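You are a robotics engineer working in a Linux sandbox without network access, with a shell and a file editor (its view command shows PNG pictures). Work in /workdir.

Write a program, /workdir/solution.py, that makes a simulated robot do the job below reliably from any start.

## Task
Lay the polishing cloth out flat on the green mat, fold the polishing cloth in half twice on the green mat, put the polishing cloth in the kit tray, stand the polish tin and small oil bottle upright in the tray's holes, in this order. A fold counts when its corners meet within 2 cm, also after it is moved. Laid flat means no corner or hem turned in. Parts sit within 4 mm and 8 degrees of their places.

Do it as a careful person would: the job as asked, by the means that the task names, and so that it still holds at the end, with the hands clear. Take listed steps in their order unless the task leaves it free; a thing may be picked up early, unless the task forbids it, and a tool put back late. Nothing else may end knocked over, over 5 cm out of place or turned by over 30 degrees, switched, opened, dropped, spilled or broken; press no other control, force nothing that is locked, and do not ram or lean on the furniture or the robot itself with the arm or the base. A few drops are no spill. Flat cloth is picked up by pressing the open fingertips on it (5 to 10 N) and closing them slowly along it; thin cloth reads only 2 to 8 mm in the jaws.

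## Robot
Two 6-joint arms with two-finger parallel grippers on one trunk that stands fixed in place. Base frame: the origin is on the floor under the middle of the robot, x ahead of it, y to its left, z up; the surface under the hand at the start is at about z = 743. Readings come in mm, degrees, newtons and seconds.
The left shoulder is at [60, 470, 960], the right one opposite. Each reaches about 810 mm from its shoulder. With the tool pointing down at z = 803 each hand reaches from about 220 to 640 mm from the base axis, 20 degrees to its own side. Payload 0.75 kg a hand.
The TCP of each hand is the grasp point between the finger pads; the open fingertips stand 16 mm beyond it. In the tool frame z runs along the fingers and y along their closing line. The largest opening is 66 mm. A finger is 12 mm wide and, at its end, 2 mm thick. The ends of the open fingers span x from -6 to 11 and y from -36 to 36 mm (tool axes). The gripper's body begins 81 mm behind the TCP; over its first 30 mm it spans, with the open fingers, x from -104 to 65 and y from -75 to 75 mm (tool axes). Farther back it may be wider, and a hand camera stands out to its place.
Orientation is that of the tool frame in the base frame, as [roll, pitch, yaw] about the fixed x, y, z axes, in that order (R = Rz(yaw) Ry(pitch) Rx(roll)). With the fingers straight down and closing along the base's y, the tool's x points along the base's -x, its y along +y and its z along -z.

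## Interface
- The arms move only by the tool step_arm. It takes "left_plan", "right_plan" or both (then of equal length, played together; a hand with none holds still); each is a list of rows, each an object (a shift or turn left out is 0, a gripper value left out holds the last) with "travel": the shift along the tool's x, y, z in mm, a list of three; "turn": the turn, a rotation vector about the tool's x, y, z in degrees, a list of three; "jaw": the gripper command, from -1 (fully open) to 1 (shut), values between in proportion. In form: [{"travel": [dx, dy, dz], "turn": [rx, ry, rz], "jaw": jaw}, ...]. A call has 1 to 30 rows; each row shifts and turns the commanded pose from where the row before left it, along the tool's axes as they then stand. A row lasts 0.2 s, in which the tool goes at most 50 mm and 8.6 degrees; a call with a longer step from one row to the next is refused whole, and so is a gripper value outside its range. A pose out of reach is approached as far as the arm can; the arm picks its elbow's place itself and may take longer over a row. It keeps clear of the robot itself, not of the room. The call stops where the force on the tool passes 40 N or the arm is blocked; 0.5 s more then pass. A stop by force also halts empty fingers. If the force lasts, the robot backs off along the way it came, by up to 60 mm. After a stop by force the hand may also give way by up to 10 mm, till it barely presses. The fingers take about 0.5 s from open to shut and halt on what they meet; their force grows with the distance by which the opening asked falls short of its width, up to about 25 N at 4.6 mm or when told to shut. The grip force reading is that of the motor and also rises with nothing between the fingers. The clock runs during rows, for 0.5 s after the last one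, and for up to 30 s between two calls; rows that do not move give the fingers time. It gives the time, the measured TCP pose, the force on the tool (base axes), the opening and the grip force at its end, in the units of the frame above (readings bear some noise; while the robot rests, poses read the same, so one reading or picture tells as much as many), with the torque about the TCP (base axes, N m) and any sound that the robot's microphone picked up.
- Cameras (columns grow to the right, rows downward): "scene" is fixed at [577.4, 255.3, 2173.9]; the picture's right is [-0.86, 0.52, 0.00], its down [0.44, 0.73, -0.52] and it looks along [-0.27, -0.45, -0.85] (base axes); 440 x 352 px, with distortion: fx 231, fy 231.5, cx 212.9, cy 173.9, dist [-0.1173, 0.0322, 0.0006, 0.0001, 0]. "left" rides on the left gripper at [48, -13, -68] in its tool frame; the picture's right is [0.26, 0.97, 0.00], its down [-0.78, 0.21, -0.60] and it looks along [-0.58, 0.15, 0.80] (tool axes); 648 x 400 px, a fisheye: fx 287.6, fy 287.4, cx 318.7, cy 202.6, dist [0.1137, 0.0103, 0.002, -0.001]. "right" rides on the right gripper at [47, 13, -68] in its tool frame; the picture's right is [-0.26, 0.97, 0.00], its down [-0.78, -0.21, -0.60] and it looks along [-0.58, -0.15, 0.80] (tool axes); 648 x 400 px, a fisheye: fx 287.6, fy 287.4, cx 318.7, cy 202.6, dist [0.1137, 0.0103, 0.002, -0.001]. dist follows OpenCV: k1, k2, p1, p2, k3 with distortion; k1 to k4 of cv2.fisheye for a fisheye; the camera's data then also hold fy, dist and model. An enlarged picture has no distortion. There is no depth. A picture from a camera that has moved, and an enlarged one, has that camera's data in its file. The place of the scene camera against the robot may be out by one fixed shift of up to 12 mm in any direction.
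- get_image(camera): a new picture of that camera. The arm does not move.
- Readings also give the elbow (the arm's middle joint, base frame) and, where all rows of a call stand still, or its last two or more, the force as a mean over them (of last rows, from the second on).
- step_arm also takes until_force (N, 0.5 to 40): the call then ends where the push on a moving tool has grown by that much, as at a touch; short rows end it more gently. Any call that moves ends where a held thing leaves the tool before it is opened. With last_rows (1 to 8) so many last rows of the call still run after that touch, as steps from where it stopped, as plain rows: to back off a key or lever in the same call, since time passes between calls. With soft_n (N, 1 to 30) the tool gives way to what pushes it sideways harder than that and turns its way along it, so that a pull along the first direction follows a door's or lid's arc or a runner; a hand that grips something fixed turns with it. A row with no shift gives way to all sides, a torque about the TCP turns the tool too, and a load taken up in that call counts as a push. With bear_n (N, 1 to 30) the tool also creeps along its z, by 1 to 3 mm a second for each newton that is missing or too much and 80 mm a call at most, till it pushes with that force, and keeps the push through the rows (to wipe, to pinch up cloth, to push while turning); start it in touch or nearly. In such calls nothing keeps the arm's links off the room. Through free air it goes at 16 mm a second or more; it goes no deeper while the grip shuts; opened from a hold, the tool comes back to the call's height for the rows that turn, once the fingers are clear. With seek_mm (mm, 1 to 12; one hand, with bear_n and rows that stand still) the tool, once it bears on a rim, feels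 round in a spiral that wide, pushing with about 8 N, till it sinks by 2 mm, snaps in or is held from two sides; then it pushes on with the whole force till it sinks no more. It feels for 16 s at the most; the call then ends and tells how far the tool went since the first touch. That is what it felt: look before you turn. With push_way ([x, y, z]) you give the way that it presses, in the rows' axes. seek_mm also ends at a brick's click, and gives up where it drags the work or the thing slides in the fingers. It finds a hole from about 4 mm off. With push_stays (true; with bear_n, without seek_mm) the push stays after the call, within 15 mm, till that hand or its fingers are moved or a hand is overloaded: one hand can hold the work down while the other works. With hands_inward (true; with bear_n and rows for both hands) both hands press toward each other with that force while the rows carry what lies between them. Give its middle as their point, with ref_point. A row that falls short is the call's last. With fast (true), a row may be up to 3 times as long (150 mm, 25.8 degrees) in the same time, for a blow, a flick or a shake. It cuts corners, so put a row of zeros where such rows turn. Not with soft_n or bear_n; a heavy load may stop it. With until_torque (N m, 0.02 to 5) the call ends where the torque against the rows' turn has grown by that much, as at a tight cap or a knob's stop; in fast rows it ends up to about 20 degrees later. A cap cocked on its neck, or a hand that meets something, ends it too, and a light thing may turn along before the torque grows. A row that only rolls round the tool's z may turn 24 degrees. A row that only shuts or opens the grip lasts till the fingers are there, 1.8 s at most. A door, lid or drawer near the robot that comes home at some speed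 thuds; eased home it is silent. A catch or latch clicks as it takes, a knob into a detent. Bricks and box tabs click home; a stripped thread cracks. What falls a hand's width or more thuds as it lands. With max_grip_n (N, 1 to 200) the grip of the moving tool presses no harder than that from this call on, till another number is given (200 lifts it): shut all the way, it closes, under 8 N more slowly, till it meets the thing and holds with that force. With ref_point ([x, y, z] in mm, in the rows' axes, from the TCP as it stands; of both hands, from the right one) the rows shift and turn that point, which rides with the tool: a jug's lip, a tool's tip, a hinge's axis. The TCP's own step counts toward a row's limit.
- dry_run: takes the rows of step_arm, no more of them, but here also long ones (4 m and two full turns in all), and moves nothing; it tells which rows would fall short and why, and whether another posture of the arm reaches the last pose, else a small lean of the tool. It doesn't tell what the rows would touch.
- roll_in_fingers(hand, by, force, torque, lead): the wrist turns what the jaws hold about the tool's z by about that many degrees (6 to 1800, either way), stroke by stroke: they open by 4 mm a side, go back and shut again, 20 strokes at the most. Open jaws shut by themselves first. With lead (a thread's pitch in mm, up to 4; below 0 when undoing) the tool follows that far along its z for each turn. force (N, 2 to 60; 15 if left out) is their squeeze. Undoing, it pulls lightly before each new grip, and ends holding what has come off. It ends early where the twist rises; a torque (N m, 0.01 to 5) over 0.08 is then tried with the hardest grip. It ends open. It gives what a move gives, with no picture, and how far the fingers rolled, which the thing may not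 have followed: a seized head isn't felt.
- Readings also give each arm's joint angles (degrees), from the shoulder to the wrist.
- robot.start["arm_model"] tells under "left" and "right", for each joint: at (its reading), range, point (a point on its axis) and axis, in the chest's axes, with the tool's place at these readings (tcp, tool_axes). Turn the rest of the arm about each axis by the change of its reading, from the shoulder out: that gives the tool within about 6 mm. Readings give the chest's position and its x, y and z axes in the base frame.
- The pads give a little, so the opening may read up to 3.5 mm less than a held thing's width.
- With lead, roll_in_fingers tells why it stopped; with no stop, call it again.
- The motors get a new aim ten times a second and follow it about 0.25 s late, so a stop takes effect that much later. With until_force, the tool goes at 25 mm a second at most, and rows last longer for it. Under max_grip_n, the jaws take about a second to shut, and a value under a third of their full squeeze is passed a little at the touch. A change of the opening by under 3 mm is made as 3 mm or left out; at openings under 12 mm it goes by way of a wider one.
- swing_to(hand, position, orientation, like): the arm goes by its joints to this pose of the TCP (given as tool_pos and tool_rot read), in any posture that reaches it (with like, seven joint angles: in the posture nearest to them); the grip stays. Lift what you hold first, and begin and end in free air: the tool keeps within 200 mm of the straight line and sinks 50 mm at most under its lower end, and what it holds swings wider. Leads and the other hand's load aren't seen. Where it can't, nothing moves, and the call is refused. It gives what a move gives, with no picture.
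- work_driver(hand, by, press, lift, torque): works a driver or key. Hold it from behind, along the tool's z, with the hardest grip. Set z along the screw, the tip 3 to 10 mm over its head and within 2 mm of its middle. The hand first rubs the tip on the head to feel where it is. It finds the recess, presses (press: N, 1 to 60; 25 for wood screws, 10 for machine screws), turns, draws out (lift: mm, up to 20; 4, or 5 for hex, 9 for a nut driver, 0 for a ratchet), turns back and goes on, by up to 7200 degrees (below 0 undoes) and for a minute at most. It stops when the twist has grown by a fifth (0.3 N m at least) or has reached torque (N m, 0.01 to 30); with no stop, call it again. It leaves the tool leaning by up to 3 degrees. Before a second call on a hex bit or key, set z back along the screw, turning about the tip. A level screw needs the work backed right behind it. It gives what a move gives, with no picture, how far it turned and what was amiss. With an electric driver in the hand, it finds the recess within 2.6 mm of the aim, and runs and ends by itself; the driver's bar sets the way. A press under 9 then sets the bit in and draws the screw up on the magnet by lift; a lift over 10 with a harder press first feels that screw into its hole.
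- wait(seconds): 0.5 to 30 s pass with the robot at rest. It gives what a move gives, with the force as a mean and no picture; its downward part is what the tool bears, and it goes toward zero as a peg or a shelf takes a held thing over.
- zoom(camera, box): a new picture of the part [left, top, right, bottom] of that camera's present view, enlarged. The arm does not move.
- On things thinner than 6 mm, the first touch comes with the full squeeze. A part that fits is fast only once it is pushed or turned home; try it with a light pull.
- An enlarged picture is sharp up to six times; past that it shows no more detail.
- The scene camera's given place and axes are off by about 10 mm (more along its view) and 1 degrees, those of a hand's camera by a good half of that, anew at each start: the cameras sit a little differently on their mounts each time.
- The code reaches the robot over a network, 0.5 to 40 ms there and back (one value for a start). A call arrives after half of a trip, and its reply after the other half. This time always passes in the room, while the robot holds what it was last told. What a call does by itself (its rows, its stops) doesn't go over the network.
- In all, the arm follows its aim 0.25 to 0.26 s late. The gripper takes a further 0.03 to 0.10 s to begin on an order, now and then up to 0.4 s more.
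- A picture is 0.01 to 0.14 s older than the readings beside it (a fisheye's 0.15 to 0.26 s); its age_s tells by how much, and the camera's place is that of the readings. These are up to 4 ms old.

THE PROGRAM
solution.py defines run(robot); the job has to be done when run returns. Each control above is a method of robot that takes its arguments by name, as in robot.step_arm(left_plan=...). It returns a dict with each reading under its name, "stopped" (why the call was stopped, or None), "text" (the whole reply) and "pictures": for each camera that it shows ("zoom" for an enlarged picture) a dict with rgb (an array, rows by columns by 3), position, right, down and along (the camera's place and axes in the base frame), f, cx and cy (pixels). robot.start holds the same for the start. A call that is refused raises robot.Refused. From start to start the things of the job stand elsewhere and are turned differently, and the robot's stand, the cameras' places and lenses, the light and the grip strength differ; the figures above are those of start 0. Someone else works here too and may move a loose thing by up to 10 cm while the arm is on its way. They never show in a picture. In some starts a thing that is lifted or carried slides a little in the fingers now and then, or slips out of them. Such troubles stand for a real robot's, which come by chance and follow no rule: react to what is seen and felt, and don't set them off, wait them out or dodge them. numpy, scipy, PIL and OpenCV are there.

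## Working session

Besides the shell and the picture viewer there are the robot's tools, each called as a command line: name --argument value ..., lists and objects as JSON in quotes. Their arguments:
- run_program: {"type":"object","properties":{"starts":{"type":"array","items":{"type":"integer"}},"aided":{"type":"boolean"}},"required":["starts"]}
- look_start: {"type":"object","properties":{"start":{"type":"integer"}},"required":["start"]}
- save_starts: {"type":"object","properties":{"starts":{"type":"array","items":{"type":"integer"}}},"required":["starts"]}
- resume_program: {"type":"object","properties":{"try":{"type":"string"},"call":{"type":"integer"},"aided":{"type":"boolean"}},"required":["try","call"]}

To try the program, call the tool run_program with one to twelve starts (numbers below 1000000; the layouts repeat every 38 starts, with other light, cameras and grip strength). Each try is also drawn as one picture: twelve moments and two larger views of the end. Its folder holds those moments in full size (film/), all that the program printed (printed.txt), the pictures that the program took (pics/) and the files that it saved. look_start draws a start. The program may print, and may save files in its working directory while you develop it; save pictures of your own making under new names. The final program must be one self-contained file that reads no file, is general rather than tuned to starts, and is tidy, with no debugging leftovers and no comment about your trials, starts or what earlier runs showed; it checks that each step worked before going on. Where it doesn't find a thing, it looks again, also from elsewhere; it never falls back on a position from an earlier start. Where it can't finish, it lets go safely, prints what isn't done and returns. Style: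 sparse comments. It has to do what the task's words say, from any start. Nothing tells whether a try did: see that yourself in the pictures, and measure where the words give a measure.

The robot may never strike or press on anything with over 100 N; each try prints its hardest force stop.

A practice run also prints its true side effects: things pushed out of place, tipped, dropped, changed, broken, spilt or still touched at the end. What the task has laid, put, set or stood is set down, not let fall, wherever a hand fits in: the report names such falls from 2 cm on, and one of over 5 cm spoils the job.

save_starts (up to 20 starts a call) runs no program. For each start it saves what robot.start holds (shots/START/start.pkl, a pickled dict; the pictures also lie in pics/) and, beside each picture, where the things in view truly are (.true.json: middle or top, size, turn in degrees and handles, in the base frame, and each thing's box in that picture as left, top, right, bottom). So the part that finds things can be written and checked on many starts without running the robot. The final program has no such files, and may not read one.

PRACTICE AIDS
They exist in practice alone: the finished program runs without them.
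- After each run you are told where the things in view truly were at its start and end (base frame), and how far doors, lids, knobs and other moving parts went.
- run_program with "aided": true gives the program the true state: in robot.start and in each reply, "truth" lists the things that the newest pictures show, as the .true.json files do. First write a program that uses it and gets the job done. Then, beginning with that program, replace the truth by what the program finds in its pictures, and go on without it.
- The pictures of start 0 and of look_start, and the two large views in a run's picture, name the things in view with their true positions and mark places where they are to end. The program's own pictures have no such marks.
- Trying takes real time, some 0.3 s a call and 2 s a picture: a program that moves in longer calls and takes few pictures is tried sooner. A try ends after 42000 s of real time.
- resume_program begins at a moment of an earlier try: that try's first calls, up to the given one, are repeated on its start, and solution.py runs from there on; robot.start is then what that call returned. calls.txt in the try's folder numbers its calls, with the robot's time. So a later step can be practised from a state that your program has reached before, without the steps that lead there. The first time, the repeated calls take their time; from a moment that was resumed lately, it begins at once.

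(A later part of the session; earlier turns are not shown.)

View /workdir/pics/a.png

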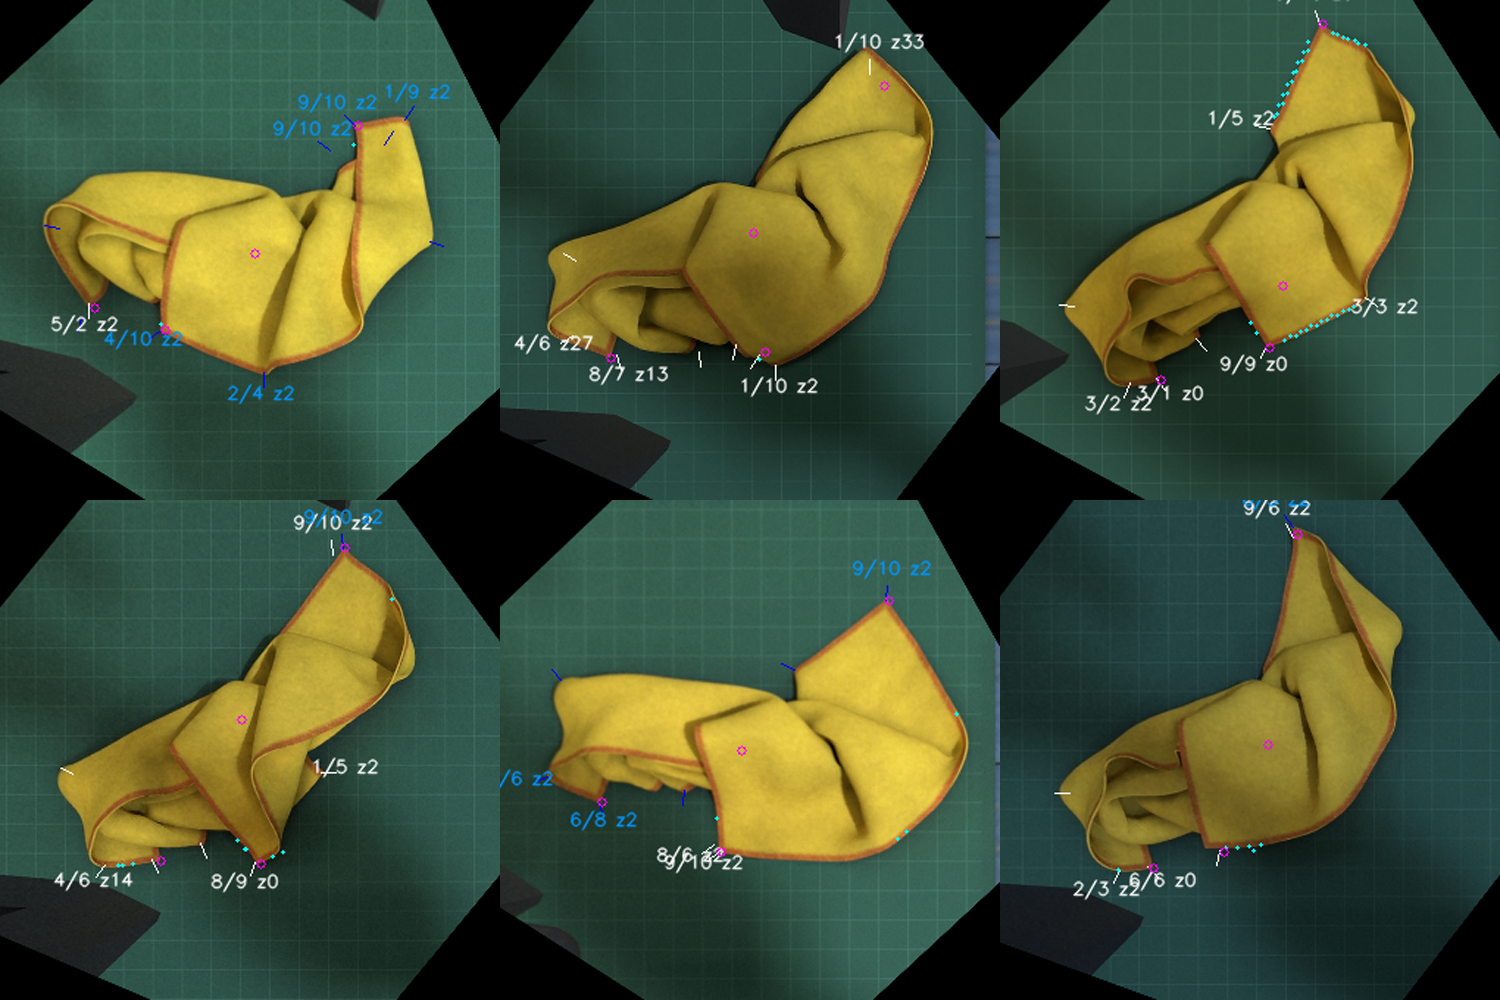

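```bash
cd /workdir && ls && wc -l src/*.py dev/*.py && cat src/a_geometry.py src/b_arm.py
```

```text
__pycache__
build.sh
dev
exp.sh
mont.py
pics
runs
shots
solution.py
src
start0
summ.py
   113 src/a_geometry.py
   178 src/b_arm.py
   168 src/c_view.py
   238 src/d_rig.py
   107 src/e_clothsight.py
   169 src/f_cloth.py
    32 dev/cam0.py
    22 dev/col.py
    41 dev/e1.py
     5 dev/ed.py
   983 dev/full.py
    68 dev/hook.py
    79 dev/k0.py
     7 dev/m.py
    18 dev/off.py
    12 dev/ov.py
    11 dev/t1.py
    14 dev/t2.py
    26 dev/t3.py
    20 dev/t4.py
    15 dev/t5.py
     9 dev/t6.py
    21 dev/t7.py
    98 dev/v0.py
  2454 total
"""Spread, fold and pack a polishing cloth, then stand the tin and the bottle in the tray.

Places are given in the mat's frame: origin in the middle of its top, x away from the
robot, y to the robot's left, z up, in mm. Hand poses are those of the fingertips.
"""
import itertools

import cv2
import numpy as np
from scipy import ndimage
from scipy.optimize import least_squares
from scipy.spatial import cKDTree
from scipy.spatial.transform import Rotation

HANDS = ("left", "right")
SIDE = {"left": 1, "right": -1}
OTHER = {"left": "right", "right": "left"}
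UP = np.array([0.0, 0.0, 1.0])

TIP = 16.0
FULL_GAP = 66.0
MAT_HEIGHT = 743.0
MAT_HALF = np.array([228.0, 238.0])
GRID_PITCH = 20.0
GRID_ORIGIN = np.array([10.0, 0.0])


class Failure(Exception):
    """A step that could not be done."""


# ---------------------------------------------------------------- geometry

def unit(v):
    v = np.asarray(v, float)
    return v / (np.linalg.norm(v, axis=-1, keepdims=True) + 1e-12)


def norm(v):
    return np.linalg.norm(v, axis=-1)


def perp(v):
    return np.stack([-v[..., 1], v[..., 0]], -1)


def heading(degrees):
    a = np.radians(degrees)
    return np.stack([np.cos(a), np.sin(a)], -1)


def bearing(v):
    return np.degrees(np.arctan2(v[..., 1], v[..., 0]))


def wrap(degrees):
    return (degrees + 180.0) % 360.0 - 180.0


def at(xy, z):
    return np.array([xy[0], xy[1], z], float)


def turn_about(axis, degrees):
    """Rotation matrices about a coordinate axis, for any shape of angles."""
    a = np.radians(degrees)
    i, j = (axis + 1) % 3, (axis + 2) % 3
    R = np.zeros(np.shape(a) + (3, 3))
    R[..., axis, axis] = 1
    R[..., i, i] = R[..., j, j] = np.cos(a)
    R[..., j, i] = np.sin(a)
    R[..., i, j] = -np.sin(a)
    return R


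def rot_y(degrees):
    return turn_about(1, degrees)


def rot_z(degrees):
    return turn_about(2, degrees)


def rot_vec(degrees):
    return Rotation.from_rotvec(degrees, degrees=True).as_matrix()


def vec_rot(R):
    return Rotation.from_matrix(R).as_rotvec(degrees=True)


def frame(p, R=np.eye(3)):
    T = np.zeros(np.shape(R)[:-2] + (4, 4))
    T[..., :3, :3], T[..., :3, 3], T[..., 3, 3] = R, p, 1
    return T


def shifted(T, by):
    return frame(T[:3, 3] + by, T[:3, :3])


def apply(T, points):
    return np.asarray(points, float) @ T[:3, :3].T + T[:3, 3]


def between(A, B, t):
    R = A[:3, :3] @ rot_vec(t * vec_rot(A[:3, :3].T @ B[:3, :3]))
    return frame(A[:3, 3] + t * (B[:3, 3] - A[:3, 3]), R)


def hand_pose(p, yaw, tilt=0.0):
    """Fingertips at p, level with each other, pointing down and by tilt toward yaw."""
    return frame(p, rot_z(yaw) @ rot_y(180.0 - np.asarray(tilt, float)))
# ---------------------------------------------------------------- arms

class Arm:
    """Kinematics of one arm, as read and as calibrated against the mat."""

    # joint offsets, camera mount shift and turn, sag of shoulder and elbow
    PRIOR = np.array([1.2, 1, 1, 3, 2, 3, 6, 6, 10, 0.5, 0.5, 0.5, 0.3, 0.3])
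    # balls (x, y, z from the fingertips, radius) that cover the hand; the first two are the fingers
    BALLS = np.array([[0, 16, -24, 22], [0, -16, -24, 22], [0, 25, -68, 34], [0, -25, -68, 34],
                      [0, 42, -116, 42], [0, -42, -116, 42], [0, 0, -166, 48], [0, 0, -216, 48],
                      [-76, 0, -108, 40], [40, 0, -98, 28]], float)
    RADII = np.r_[BALLS[:, 3], [45] * 4]

    def __init__(self, hand, start):
        model = start["arm_model"][hand]
        points = np.array(model["point"])
        upper = points[3] - points[1]
        self.hand = hand
        self.spin = np.sign(model["axis"][0][2])
        self.shoulder = points[1] + np.round(start["chest position"])
        self.links = norm(upper), norm(points[5] - points[3]), norm(model["tcp"] - points[5]) + TIP
        self.crook = np.degrees(np.arccos(upper[2] / norm(upper))) - model["at"][1]
        self.limits = np.delete(model["range"], 2, 0)
        self.base = np.eye(4)
        self.errors = np.zeros(len(self.PRIOR))
        self.read(start)
        self.mount = np.linalg.inv(self.chain(self.joints)) @ camera_frame(start["pictures"][hand])
        self.command = self.joints.copy()
        self.goal = self.joints.copy()
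        self.lead = np.zeros(6)

    def read(self, reply):
        key = self.hand + "_"
        if key + "tool_pos" not in reply:
            return
        R = Rotation.from_euler("xyz", reply[key + "tool_rot"], degrees=True).as_matrix()
        self.joints = self.unchain(frame(reply[key + "tool_pos"] + TIP * R[:, 2], R))
        self.force = np.array(reply.get(key + "mean force", reply[key + "wrist_force"]))
        self.gap = reply[key + "finger_gap"]

    def chain(self, q):
        """Fingertip pose in the base frame for joint angles q."""
        q = np.moveaxis(q, -1, 0)
        swivel = rot_z(self.spin * q[0])
        upper = swivel @ rot_y(q[1] + self.crook)
        fore = swivel @ rot_y(q[1] + q[2])
        tool = fore @ rot_z(self.spin * q[3]) @ rot_y(q[4]) @ rot_z(self.spin * q[5])
        tip = sum(R[..., 2] * length for R, length in zip((upper, fore, tool), self.links))
        return frame(self.shoulder + tip, tool)

    def unchain(self, T):
        """Joint angles for fingertip poses in the base frame; out of reach the arm is straight."""
        a, b, c = self.links
        wrist = T[..., :3, 3] - c * T[..., :3, 2] - self.shoulder
        bend = np.arccos(np.clip((norm(wrist) ** 2 - a * a - b * b) / (2 * a * b), -1, 1))
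        lean = np.arctan2(norm(wrist[..., :2]), wrist[..., 2])
        lean = lean - np.arctan2(b * np.sin(bend), a + b * np.cos(bend))
        swivel, lean, bend = bearing(wrist), np.degrees(lean), np.degrees(bend)
        M = np.swapaxes(rot_z(swivel) @ rot_y(lean + bend), -1, -2) @ T[..., :3, :3]
        pitch = np.degrees(np.arccos(np.clip(M[..., 2, 2], -1, 1)))
        roll = np.degrees(np.arctan2(M[..., 2, 1], -M[..., 2, 0]))
        return np.stack([self.spin * swivel, lean - self.crook, bend + self.crook,
                         self.spin * bearing(M[..., 2]), pitch, self.spin * roll], -1)

    def offsets(self, q):
        fore = np.sin(np.radians(q[..., 1] + q[..., 2]))
        upper = np.sin(np.radians(q[..., 1] + self.crook))
        d = np.zeros(q.shape) + self.errors[:6]
        d[..., 1] += self.errors[12] * (upper + 0.7 * fore - 1.4)
        d[..., 2] += self.errors[13] * (fore - 0.9)
        return d

    def place(self, q):
        """True fingertip pose in the mat's frame for the readings q."""
        return self.base @ self.chain(q + self.offsets(q))

    def solve(self, T):
        q = self.unchain(np.linalg.inv(self.base) @ T)
        return q - self.offsets(q)

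    def margin(self, T):
        """Degrees by which poses keep off joint limits and singular postures."""
        q = self.solve(T)
        low = np.maximum(self.limits[:, 0] + 4, [-120, -30, 32, -100, 14, -170])
        high = np.minimum(self.limits[:, 1] - 2, [120, 70, 165, 100, 124, 170])
        return np.minimum(q - low, high - q).min(-1)

    def balls(self, q):
        """Centres of the balls that cover hand and forearm."""
        T = self.place(q)
        hand = self.BALLS[:, :3] @ np.swapaxes(T[..., :3, :3], -1, -2) + T[..., None, :3, 3]
        forearm = (rot_z(self.spin * q[..., 0]) @ rot_y(q[..., 1] + q[..., 2]))[..., None, :, 2]
        return np.concatenate([hand, hand[..., 7:8, :] - forearm * np.arange(60, 250, 60)[:, None]], -2)

    def reaching(self, points, yaws, least=0.0):
        """Poses along a path, at these yaws, leaning outward no more than the reach needs."""
        points = np.reshape(points, (-1, 3))
        out = self.outward(points)[:, None]
        twist = rot_z(np.reshape(yaws, (-1, 1)) - out) @ rot_y(180.0)
        tilts = np.arange(least, 96.0, 2.0)[None]
        margins = self.margin(frame(points[:, None], rot_z(out) @ rot_y(-tilts) @ twist))
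        needed = tilts[0, np.argmax(np.minimum(margins, 4.0), 1)]
        run = np.r_[0, np.cumsum(norm(np.diff(points, axis=0)))]
        eased = (needed - 0.25 * np.abs(run - run[:, None])).max(1)
        return frame(points, (rot_z(out) @ rot_y(-eased[:, None]) @ twist)[:, 0])

    @property
    def yaw(self):
        """The hand's turn about the vertical, with its lean taken out."""
        R = self.target[:3, :3] @ rot_y(180.0)
        yaw = np.degrees(np.arctan2(R[1, 0] - R[0, 1], R[0, 0] + R[1, 1]))
        out = self.outward(self.target[:3, 3])
        return out + wrap(yaw - out)

    @property
    def home(self):
        p = at(self.root + [290, -SIDE[self.hand] * 90], 250)
        return hand_pose(p, self.outward(p))

    @property
    def eye(self):
        return self.mount @ frame(self.errors[6:9], rot_vec(self.errors[9:12]))

    @property
    def pose(self):
        return self.place(self.joints)

    @property
    def target(self):
        return self.place(self.goal)

    @property
    def root(self):
        return apply(self.base, self.shoulder)[:2]

    def outward(self, p):
        return bearing(np.asarray(p)[..., :2] - self.root)


class Calibration:
    """Fits the robot's stand, joint offsets and camera mounts to views of the mat."""

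    STAND = np.array([-450.0, -30.0, -MAT_HEIGHT, 0.0])
    STAND_PRIOR = np.array([300.0, 300.0, 1.0, 1.0])
    FLOOR = np.diag(np.square([0.6] * 3 + [0.15] * 3))

    def __init__(self, arms):
        self.arms = arms
        self.shots = {hand: [] for hand in HANDS}
        self.state = np.zeros(4 + 2 * len(Arm.PRIOR))
        self.assign(self.state)

    def assign(self, state):
        stand = self.STAND + self.STAND_PRIOR * state[:4]
        for hand, errors in zip(HANDS, state[4:].reshape(2, -1)):
            self.arms[hand].base = frame(stand[:3], rot_z(stand[3]))
            self.arms[hand].errors = Arm.PRIOR * errors

    def add(self, hand, camera, covariance):
        weight = np.linalg.cholesky(np.linalg.inv(covariance + self.FLOOR)).T
        self.shots[hand].append((self.arms[hand].joints, camera, weight))

    def fit(self):
        shots = {hand: [np.array(column) for column in zip(*rows)]
                 for hand, rows in self.shots.items() if rows}

        def residuals(state):
            self.assign(state)
            out = [state]
            for hand, (joints, cameras, weights) in shots.items():
                model = self.arms[hand].place(joints) @ self.arms[hand].eye
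                turn = vec_rot(model[:, :3, :3] @ np.swapaxes(cameras[:, :3, :3], 1, 2))
                miss = np.einsum("nij,nj->ni", weights, np.c_[(model - cameras)[:, :3, 3], turn])
                out.append((miss / (1 + (norm(miss)[:, None] / 6) ** 2) ** 0.25).ravel())
            return np.concatenate(out)

        self.state = least_squares(residuals, self.state, method="lm", ftol=1e-3).x
        self.assign(self.state)
```

```bash
cd /workdir && cat src/c_view.py src/d_rig.py
```

```text
# ---------------------------------------------------------------- pictures

MAT_CHROMA = np.array([0.52, 0.29])


def camera_frame(picture):
    u, _, v = np.linalg.svd(np.array([picture[k] for k in ("right", "down", "along")], float).T)
    return frame(picture["position"], u @ v)


def disc(radius):
    size = 2 * int(round(radius)) + 1
    return cv2.getStructuringElement(cv2.MORPH_ELLIPSE, (size, size))


def shrink(mask, radius):
    return cv2.erode(mask.astype(np.uint8), disc(radius)) > 0


def grow(mask, radius):
    return cv2.dilate(mask.astype(np.uint8), disc(radius)) > 0


def blur(image, sigma):
    return cv2.GaussianBlur(image.astype(np.float32), (0, 0), sigma)


class Lens:
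    def __init__(self, picture):
        self.size = np.array(picture["rgb"].shape[1::-1])
        self.focal = np.array([picture["f"], picture.get("fy", picture["f"])])
        self.centre = np.array([picture["cx"], picture["cy"]])
        self.angles = np.linspace(0, 1.45, 3000)
        k = picture.get("dist", np.zeros(5))
        if picture.get("model") == "fisheye":
            self.radii = self.angles * np.polyval([*k[3::-1], 1], self.angles ** 2)
        else:
            r = np.tan(self.angles)
            self.radii = np.maximum.accumulate(r * np.polyval([k[4], k[1], k[0], 1], r * r))

    def pixels(self, points):
        angle = np.arctan2(norm(points[..., :2]), points[..., 2])
        radius = np.interp(angle, self.angles, self.radii)
        return unit(points[..., :2]) * radius[..., None] * self.focal + self.centre

    def rays(self, pixels):
        flat = (np.asarray(pixels, float) - self.centre) / self.focal
        angle = np.interp(norm(flat), self.radii, self.angles)[..., None]
        return np.concatenate([unit(flat) * np.sin(angle), np.cos(angle)], -1)


class View:
    """A picture with its camera's pose and its colours as logs of green over red and blue."""

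    def __init__(self, picture, pose, cast=None):
        self.rgb = np.asarray(picture["rgb"])
        self.lens = Lens(picture)
        self.pose = pose
        logs = np.log(blur(self.rgb, 0.9) + 3)
        self.light = logs[..., 1]
        chroma = self.light[..., None] - logs[..., ::2]
        sample = chroma[::3, ::3][self.light[::3, ::3] > 3.6] - MAT_CHROMA
        if cast is None:
            green = sample[(np.abs(sample.sum(1)) < 0.24) & (np.abs(sample[:, 0] - sample[:, 1]) < 0.8)]
            cast = np.median(green, 0) if len(green) > 300 else np.zeros(2)
        self.cast = cast
        for radius in (0.12, 0.08):
            near = sample[norm(sample - self.cast) < radius]
            if len(near) > 1000:
                self.cast = np.median(near, 0)
        chroma = chroma - self.cast.astype(np.float32)
        self.over_red, self.over_blue = chroma[..., 0], chroma[..., 1]
        self.mat = (norm(chroma - MAT_CHROMA) < 0.17) & (self.light > 3.3)

    def project(self, points):
        return self.lens.pixels(apply(np.linalg.inv(self.pose), points))

    def ground(self, pixels, z=0.0):
        """Where the pixels' rays meet the level z."""
        d = self.lens.rays(pixels) @ self.pose[:3, :3].T
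        return self.pose[:3, 3] + d * ((z - self.pose[2, 3]) / np.minimum(d[..., 2], -1e-3))[..., None]


def grid_points(view):
    """Points on the mat's printed lines: pixels, normals and weights."""
    grey = blur(np.log(view.rgb.sum(2, dtype=np.float32) + 10), 1.5)
    gy, gx = np.gradient(grey)
    gxy, gxx = np.gradient(gx)
    gyy = np.gradient(gy, axis=0)
    spread = np.hypot(gxx - gyy, 2 * gxy)
    curve = (spread - gxx - gyy) / 2
    strength = np.minimum(curve, spread)
    normal = heading(np.degrees(np.arctan2(-2 * gxy, gyy - gxx)) / 2)
    offset = (gx * normal[..., 0] + gy * normal[..., 1]) / np.maximum(curve, 1e-6)
    keep = shrink(grow(view.mat, 1), 5) & (np.abs(offset) < 0.6) & (strength > 0)
    keep[:3] = keep[-3:] = keep[:, :3] = keep[:, -3:] = False
    if keep.sum() < 300:
        return None
    keep &= strength > np.percentile(strength[keep], 55)
    pixels = np.argwhere(keep)[:, ::-1] + normal[keep] * offset[keep][:, None]
    return pixels, normal[keep], np.minimum(strength[keep] / np.percentile(strength[keep], 70), 1) ** 2


def fit_grid(view, shift_sigma, turn_sigma):
    """Camera pose and covariance that put the printed lines on the grid, up to whole cells."""
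    found = grid_points(view)
    if found is None:
        return None
    pixels, normals, weights = found
    points = view.ground(pixels)
    along = np.abs(unit(view.ground(pixels + perp(normals)) - points))
    across = np.eye(3)[(along[:, 0] > along[:, 1]).astype(int)]
    scale = np.abs(((view.ground(pixels + normals) - points) * across).sum(1))
    keep = ((along * across).sum(1) < 0.35) & (scale < 3)
    if keep.sum() < 250:
        return None
    pixels, weights, across, scale, points = (a[keep] for a in (pixels, weights, across, scale, points))
    rays = view.lens.rays(pixels)

    def off_line(p):
        d = ((p[:, :2] - GRID_ORIGIN) * across[:, :2]).sum(1)
        return (d + GRID_PITCH / 2) % GRID_PITCH - GRID_PITCH / 2

    seeds = points[::max(1, len(points) // 150), :2]
    distances = norm(seeds[:, None] - points[None, :, :2])
    window = np.exp(-0.5 * (distances / 28) ** 2) * weights
    phases = window @ (np.exp(2j * np.pi * off_line(points) / GRID_PITCH)[:, None] * across[:, :2])
    best = np.argmax(np.abs(phases).min(1) / np.sqrt(window.sum(1) + 10))
    pose = shifted(view.pose, at(-np.angle(phases[best]) / (2 * np.pi) * GRID_PITCH, 0))
    prior = np.diag([shift_sigma ** -2.0] * 3 + [turn_sigma ** -2.0] * 3)
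    total = np.zeros(6)
    for radius, cut in zip((35, 35, 50, 50, 70, 70, 100, 100, 140, 190, 250, 350, 700, 700, 700),
                           (5, 4, 4, 3, 3, 3, 3, 2, 2, 2, 2, 2, 1, 0.5, 0.5)):
        d = rays @ pose[:3, :3].T
        reach = d * (-pose[2, 3] / np.minimum(d[:, 2:], -1e-3))
        miss = off_line(pose[:3, 3] + reach)
        slope = across - UP * ((reach * across).sum(1) / reach[:, 2])[:, None]
        J = np.c_[slope, np.radians(np.cross(reach, slope))]
        w = np.clip(1 - (miss / (cut + 1.2 * scale)) ** 2, 0, 1) ** 2
        w *= 0.3 * weights * (distances[best] < radius) / (scale ** 2 + 0.1)
        information = J.T @ (J * w[:, None]) + prior
        step = -np.linalg.solve(information, J.T @ (w * miss) + prior @ total)
        total += step
        pose = frame(pose[:3, 3] + step[:3], rot_vec(step[3:]) @ pose[:3, :3])
    agree = (weights * np.cos(2 * np.pi * miss / GRID_PITCH)) @ across[:, :2]
    if (agree / (weights @ across[:, :2] + 10)).min() < 0.5:
        return None
    return pose, np.linalg.inv(information)


def fit_cells(view, pose, span):
    """Whole-cell shifts of the camera that fit the mat's edges about equally well."""
    v, u = np.mgrid[2:view.rgb.shape[0]:3, 2:view.rgb.shape[1]:3]
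    d = view.lens.rays(np.stack([u, v], -1)) @ pose[:3, :3].T
    points = pose[:2, 3] - d[..., :2] * pose[2, 3] / np.minimum(d[..., 2:], -1e-3)
    near = np.abs(points).max(-1) < 400 + span
    bench = (view.over_blue < -0.02) & (view.over_red > 0.08) & (view.light > 4)
    on, off = (points[shrink(mask, 2)[v, u] & near] for mask in (view.mat, bench))
    shifts = GRID_PITCH * np.arange(-(span // GRID_PITCH), span // GRID_PITCH + 1)

    def inside(p, slack):
        x, y = (np.abs(p[:, a] + shifts[:, None]) < MAT_HALF[a] + slack for a in (0, 1))
        return x.astype(np.float32) @ y.astype(np.float32).T

    wrong = len(on) - inside(on, 3) + inside(off, -3)
    if wrong.min() > 0.03 * len(on):
        return np.zeros((0, 2))
    return shifts[np.argwhere(wrong < wrong.min() + 8)]
# ---------------------------------------------------------------- moving and looking

class Rig:
    """Both arms and their cameras."""

    FRICTION = np.array([0.25, 0.5, 0.45, 0.3, 0.3, 0.35])
    PLATE_EDGE = np.array([182.0, 0.0, 835.0])

    def __init__(self, robot):
        self.robot = robot
        self.arms = {hand: Arm(hand, robot.start) for hand in HANDS}
        self.lenses = {hand: Lens(robot.start["pictures"][hand]) for hand in HANDS}
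        self.calibration = Calibration(self.arms)
        self.casts = {}
        self.things = {}

    def send(self, joints, gaps=None, **options):
        """Plays rows of joint commands; returns why the robot stopped, if it did."""
        count = max(len(rows) for rows in joints.values())
        for first in range(0, count, 30):
            plans, sent = {}, {}
            for hand, rows in joints.items():
                arm = self.arms[hand]
                index = np.arange(first, min(first + 30, count))
                sent[hand] = np.vstack([arm.command, np.asarray(rows)[np.minimum(index, len(rows) - 1)]])
                tools = arm.chain(sent[hand]) @ frame(-TIP * UP)
                plan = [{"travel": step[:3, 3].tolist(), "turn": vec_rot(step[:3, :3]).tolist()}
                        for step in np.linalg.inv(tools[:-1]) @ tools[1:]]
                if gaps and hand in gaps:
                    openings = np.atleast_1d(gaps[hand])
                    for row, i in zip(plan, index):
                        row["jaw"] = float(1 - 2 * openings[min(i, len(openings) - 1)] / FULL_GAP)
                plans[hand + "_plan"] = plan
            reply = self.robot.step_arm(**plans, **options)
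            for hand, arm in self.arms.items():
                arm.read(reply)
                if hand in sent:
                    arm.command = sent[hand][-1]
                    if reply["stopped"]:
                        arm.command, arm.goal, arm.lead = arm.joints.copy(), arm.joints.copy(), np.zeros(6)
            if reply["stopped"]:
                return reply["stopped"]
        return None

    def follow(self, joints, gaps=None, **options):
        """Follows joint paths, leading each joint by its friction."""
        commands = {}
        for hand, path in joints.items():
            arm = self.arms[hand]
            commands[hand] = []
            for q in path:
                share = np.minimum(np.abs(q - arm.goal) / 0.4, 1)
                arm.lead = arm.lead + share * (np.sign(q - arm.goal) * self.FRICTION - arm.lead)
                arm.goal = q
                commands[hand].append(q + arm.lead)
        return self.send(commands, gaps, **options)

    def room(self, hand, joints):
        """Clearance of an arm from the bench, the robot's own plate and the things about."""
        arm = self.arms[hand]
        balls = arm.balls(joints)
        plate = apply(arm.base, self.PLATE_EDGE)
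        gaps = [balls[..., 2:, 2] - arm.RADII[2:], norm(np.maximum((balls - plate)[..., ::2], 0)) - arm.RADII]
        for centre, half, top in self.things.values():
            outside = np.concatenate([np.abs(balls[..., :2] - centre) - half, balls[..., 2:] - top], -1)
            gaps.append(norm(np.maximum(outside, 0)) - arm.RADII)
        return np.concatenate(gaps, -1).min(-1)

    def apart(self, joints):
        """Clearance between the arms; one that is not named stands still."""
        left, right = (arm.balls(joints.get(hand, arm.goal)) for hand, arm in self.arms.items())
        gaps = norm(left[..., :, None, :] - right[..., None, :, :]) - Arm.RADII - Arm.RADII[:, None]
        return gaps.min((-1, -2))

    def feasible(self, poses, slack=0.0):
        """Which of the hands' poses are within reach and clear of everything."""
        joints = {hand: self.arms[hand].solve(T) for hand, T in poses.items()}
        ok = self.apart(joints) > 10 - 5 * slack
        for hand, T in poses.items():
            ok = ok & (self.arms[hand].margin(T) > -slack) & (self.room(hand, joints[hand]) > 6 - 3 * slack)
        return ok

    def move(self, ways, speed=150.0, gaps=None, rest=0, ease=False, **options):
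        """Moves the hands together along straight lines through their lists of poses."""
        ways = {hand: [self.arms[hand].target, *np.reshape(way, (-1, 4, 4))] for hand, way in ways.items()}
        legs = np.max([[max(norm(B[:3, 3] - A[:3, 3]) / (0.2 * speed),
                            norm(vec_rot(A[:3, :3].T @ B[:3, :3])) / 6, 1e-3)
                        for A, B in zip(way, way[1:])] for way in ways.values()], 0)
        times = np.r_[0, np.cumsum(legs)]
        count = int(np.ceil(times[-1])) + 3 * ease
        pace = np.minimum(np.minimum(np.arange(count), np.arange(count)[::-1]) + 1, 4 if ease else 1)
        ticks = np.r_[np.cumsum(pace) / pace.sum(), np.ones(rest)] * times[-1]
        marks = np.interp(ticks, times, np.arange(len(times))) - 1e-9
        poses = {hand: np.array([between(way[int(m)], way[int(m) + 1], m % 1) for m in marks])
                 for hand, way in ways.items()}
        if not self.feasible({hand: T[min(2, count - 1):] for hand, T in poses.items()}, slack=3).all():
            raise Failure("a move was out of reach or in the way of something")
        return self.follow({hand: self.arms[hand].solve(T) for hand, T in poses.items()}, gaps, **options)

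    def route(self, stages):
        """Joint paths through these stages, or None if they come too near something."""
        here = {hand: arm.goal for hand, arm in self.arms.items()}
        legs = []
        for stage in stages:
            count = 1
            for hand, end in stage.items():
                tools = self.arms[hand].chain(np.linspace(here[hand], end, 21))
                steps = np.linalg.inv(tools[:-1]) @ tools[1:]
                count = max(count, norm(steps[:, :3, 3]).max() / 1.9, norm(vec_rot(steps[:, :3, :3])).max() / 0.31)
            legs.append({hand: np.linspace(q, stage.get(hand, q), int(np.ceil(count)) + 1) for hand, q in here.items()})
            here.update(stage)
            checks = [(self.apart(legs[-1]), 25)]
            for hand in stage:
                checks.append((self.room(hand, legs[-1][hand]), 25))
                checks.append((self.arms[hand].place(legs[-1][hand])[:, 2, 3], 100))
            if any(gaps.min() < min(wanted, gaps[0] - 3, gaps[-1] - 3) for gaps, wanted in checks):
                return None
        moving = {hand for stage in stages for hand in stage}
        return {hand: np.vstack([leg[hand][1:] for leg in legs]) for hand in moving}

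    def swing(self, poses, gaps=None):
        """Moves the hands through free air by their joints, by a detour if need be."""
        ends = {hand: self.arms[hand].solve(pose) for hand, pose in poses.items()}
        homes = {hand: self.arms[hand].solve(self.arms[hand].home) for hand in poses}
        singly = [{hand: end} for hand, end in ends.items()]
        plans = [[ends], singly, singly[::-1]]
        for share in (0.15, 0.3, 0.6, 1.0):
            plans.append([{hand: share * homes[hand] + (1 - share) * (self.arms[hand].goal + end) / 2
                           for hand, end in ends.items()}, ends])
        for order in itertools.permutations(poses):
            backs = [{hand: np.r_[self.arms[hand].goal[0], homes[hand][1:5], self.arms[hand].goal[5]]} for hand in order]
            fronts = {hand: np.r_[end[0], homes[hand][1:5], end[5]] for hand, end in ends.items()}
            plans.append([*backs, fronts, *singly])
        for stages in plans:
            joints = self.route(stages)
            if joints:
                stopped = self.follow(joints, gaps)
                if stopped:
                    raise Failure("an arm was stopped on its way")
                return
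        raise Failure("no clear way for the arms")

    def withdraw(self, hands=HANDS):
        """Raises the hands and takes them to their places of rest."""
        low = {hand: self.arms[hand] for hand in hands if self.arms[hand].target[2, 3] < 60}
        if low:
            self.move({hand: shifted(arm.target, UP * (70 - arm.target[2, 3])) for hand, arm in low.items()})
        self.swing({hand: self.arms[hand].home for hand in hands})

    def settle(self, hands, tolerance=1.0):
        """Corrects the commands of free hands till the readings are at their goals."""
        for _ in range(4):
            rows = {}
            for hand in hands:
                arm = self.arms[hand]
                if norm((arm.target - arm.pose)[:3, 3]) > tolerance:
                    miss = arm.goal - arm.joints
                    pull = arm.command - arm.joints
                    sliding = np.sign(miss) * np.maximum(np.sign(miss) * pull, 0.8 * self.FRICTION)
                    arm.lead = np.clip(np.where(np.abs(miss) > 0.07, sliding, pull - miss), -1.5, 1.5)
                    rows[hand] = np.linspace(arm.command, arm.goal + arm.lead, 3)[1:]
            if not rows:
                break
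            self.send(rows)

    def grip(self, gaps, rows=1, **options):
        """Takes the fingers to these openings over so many rows."""
        ramps = {hand: np.linspace(min(self.arms[hand].gap, FULL_GAP), gap, rows + 1)[1:].clip(0, FULL_GAP)
                 for hand, gap in gaps.items()}
        return self.send({hand: [self.arms[hand].command] * rows for hand in gaps}, ramps, **options)

    def pause(self, seconds=0.5):
        reply = self.robot.wait(seconds=seconds)
        for arm in self.arms.values():
            arm.read(reply)

    def look(self, hand, learn=True):
        """A picture from a hand; where the mat is in it, the calibration learns from it."""
        arm = self.arms[hand]
        picture = self.robot.get_image(camera=hand)["pictures"][hand]
        view = View(picture, arm.pose @ arm.eye, self.casts.get(hand))
        known = len(self.calibration.shots[hand])
        found = learn and fit_grid(view, *((15, 5) if known < 4 else (4, 1)))
        if not found:
            return view
        pose, covariance = found
        self.casts[hand] = view.cast
        shifts = fit_cells(view, pose, 300 if known < 1 else 60)
        strays = norm(shifts + pose[:2, 3] - view.pose[:2, 3])
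        if len(shifts) == 1 and known < 4 or len(shifts) and known >= 3 and strays.min() < 7:
            view.pose = shifted(pose, at(shifts[np.argmin(strays)], 0))
            self.calibration.add(hand, view.pose, covariance)
            self.calibration.fit()
        return view

    def zoom(self, hand, view, points):
        """An enlarged picture of the part of a view, just taken, that holds these points."""
        pixels = view.project(points)
        low, high = np.maximum(pixels.min(0), 0), np.minimum(pixels.max(0), view.lens.size)
        if (high - low).min() < 10:
            return view
        picture = self.robot.zoom(camera=hand, box=[int(x) for x in (*low, *high)])["pictures"]["zoom"]
        return View(picture, view.pose, view.cast)

    def viewpoint(self, hand, point, distance, yaw, slant, row=85):
        """Hand pose that shows the point in this picture row, looking along yaw at this slant."""
        arm, lens = self.arms[hand], self.lenses[hand]
        ray = arm.eye[:3, :3] @ lens.rays([lens.centre[0], row])
        right = unit(arm.eye[:3, 0] - ray * (ray @ arm.eye[:3, 0]))
        sight = hand_pose(point, yaw, slant)[..., :3, :3]
        R = sight @ np.array([np.cross(right, ray), right, ray])
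        return frame(point - distance * sight[..., 2] - R @ arm.eye[:3, 3], R)

    def calibrate(self):
        """Looks at the mat from a spread of postures."""
        # x and y of the point looked at, distance, turn from the arm's direction, slant
        stations = [(0, 60, 450, 0, 22), (-40, 120, 380, 50, 15), (40, 130, 380, -45, 20),
                    (-120, 170, 260, 85, 15), (60, 180, 260, 0, 35), (-130, 170, 240, -70, 15),
                    (-140, 170, 230, 0, -12), (-60, 100, 420, 20, 10), (0, 150, 330, -20, 30),
                    (-100, 150, 300, 40, 25), (-80, 140, 300, -50, 5)]
        for x, y, distance, turn, slant in stations:
            poses = {}
            for hand, arm in self.arms.items():
                point = np.array([x, SIDE[hand] * y, 0.0])
                options = self.viewpoint(hand, point, distance, arm.outward(point) + SIDE[hand] * turn,
                                         slant + np.arange(0, 30, 5))
                options = options[(arm.margin(options) > 0) & (self.room(hand, arm.solve(options)) > 15)]
                if len(options) and len(self.calibration.shots[hand]) < 7:
                    poses[hand] = options[0]
            if len(poses) == 2 and not self.feasible(poses):
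                hand = min(HANDS, key=lambda h: -len(self.calibration.shots[h]))
                poses[hand] = self.arms[hand].home
            if poses and self.feasible(poses):
                self.swing(poses, dict.fromkeys(poses, FULL_GAP))
                for hand in poses:
                    self.look(hand)
        if min(len(shots) for shots in self.calibration.shots.values()) < 4:
            raise Failure("the green mat was not found")
```

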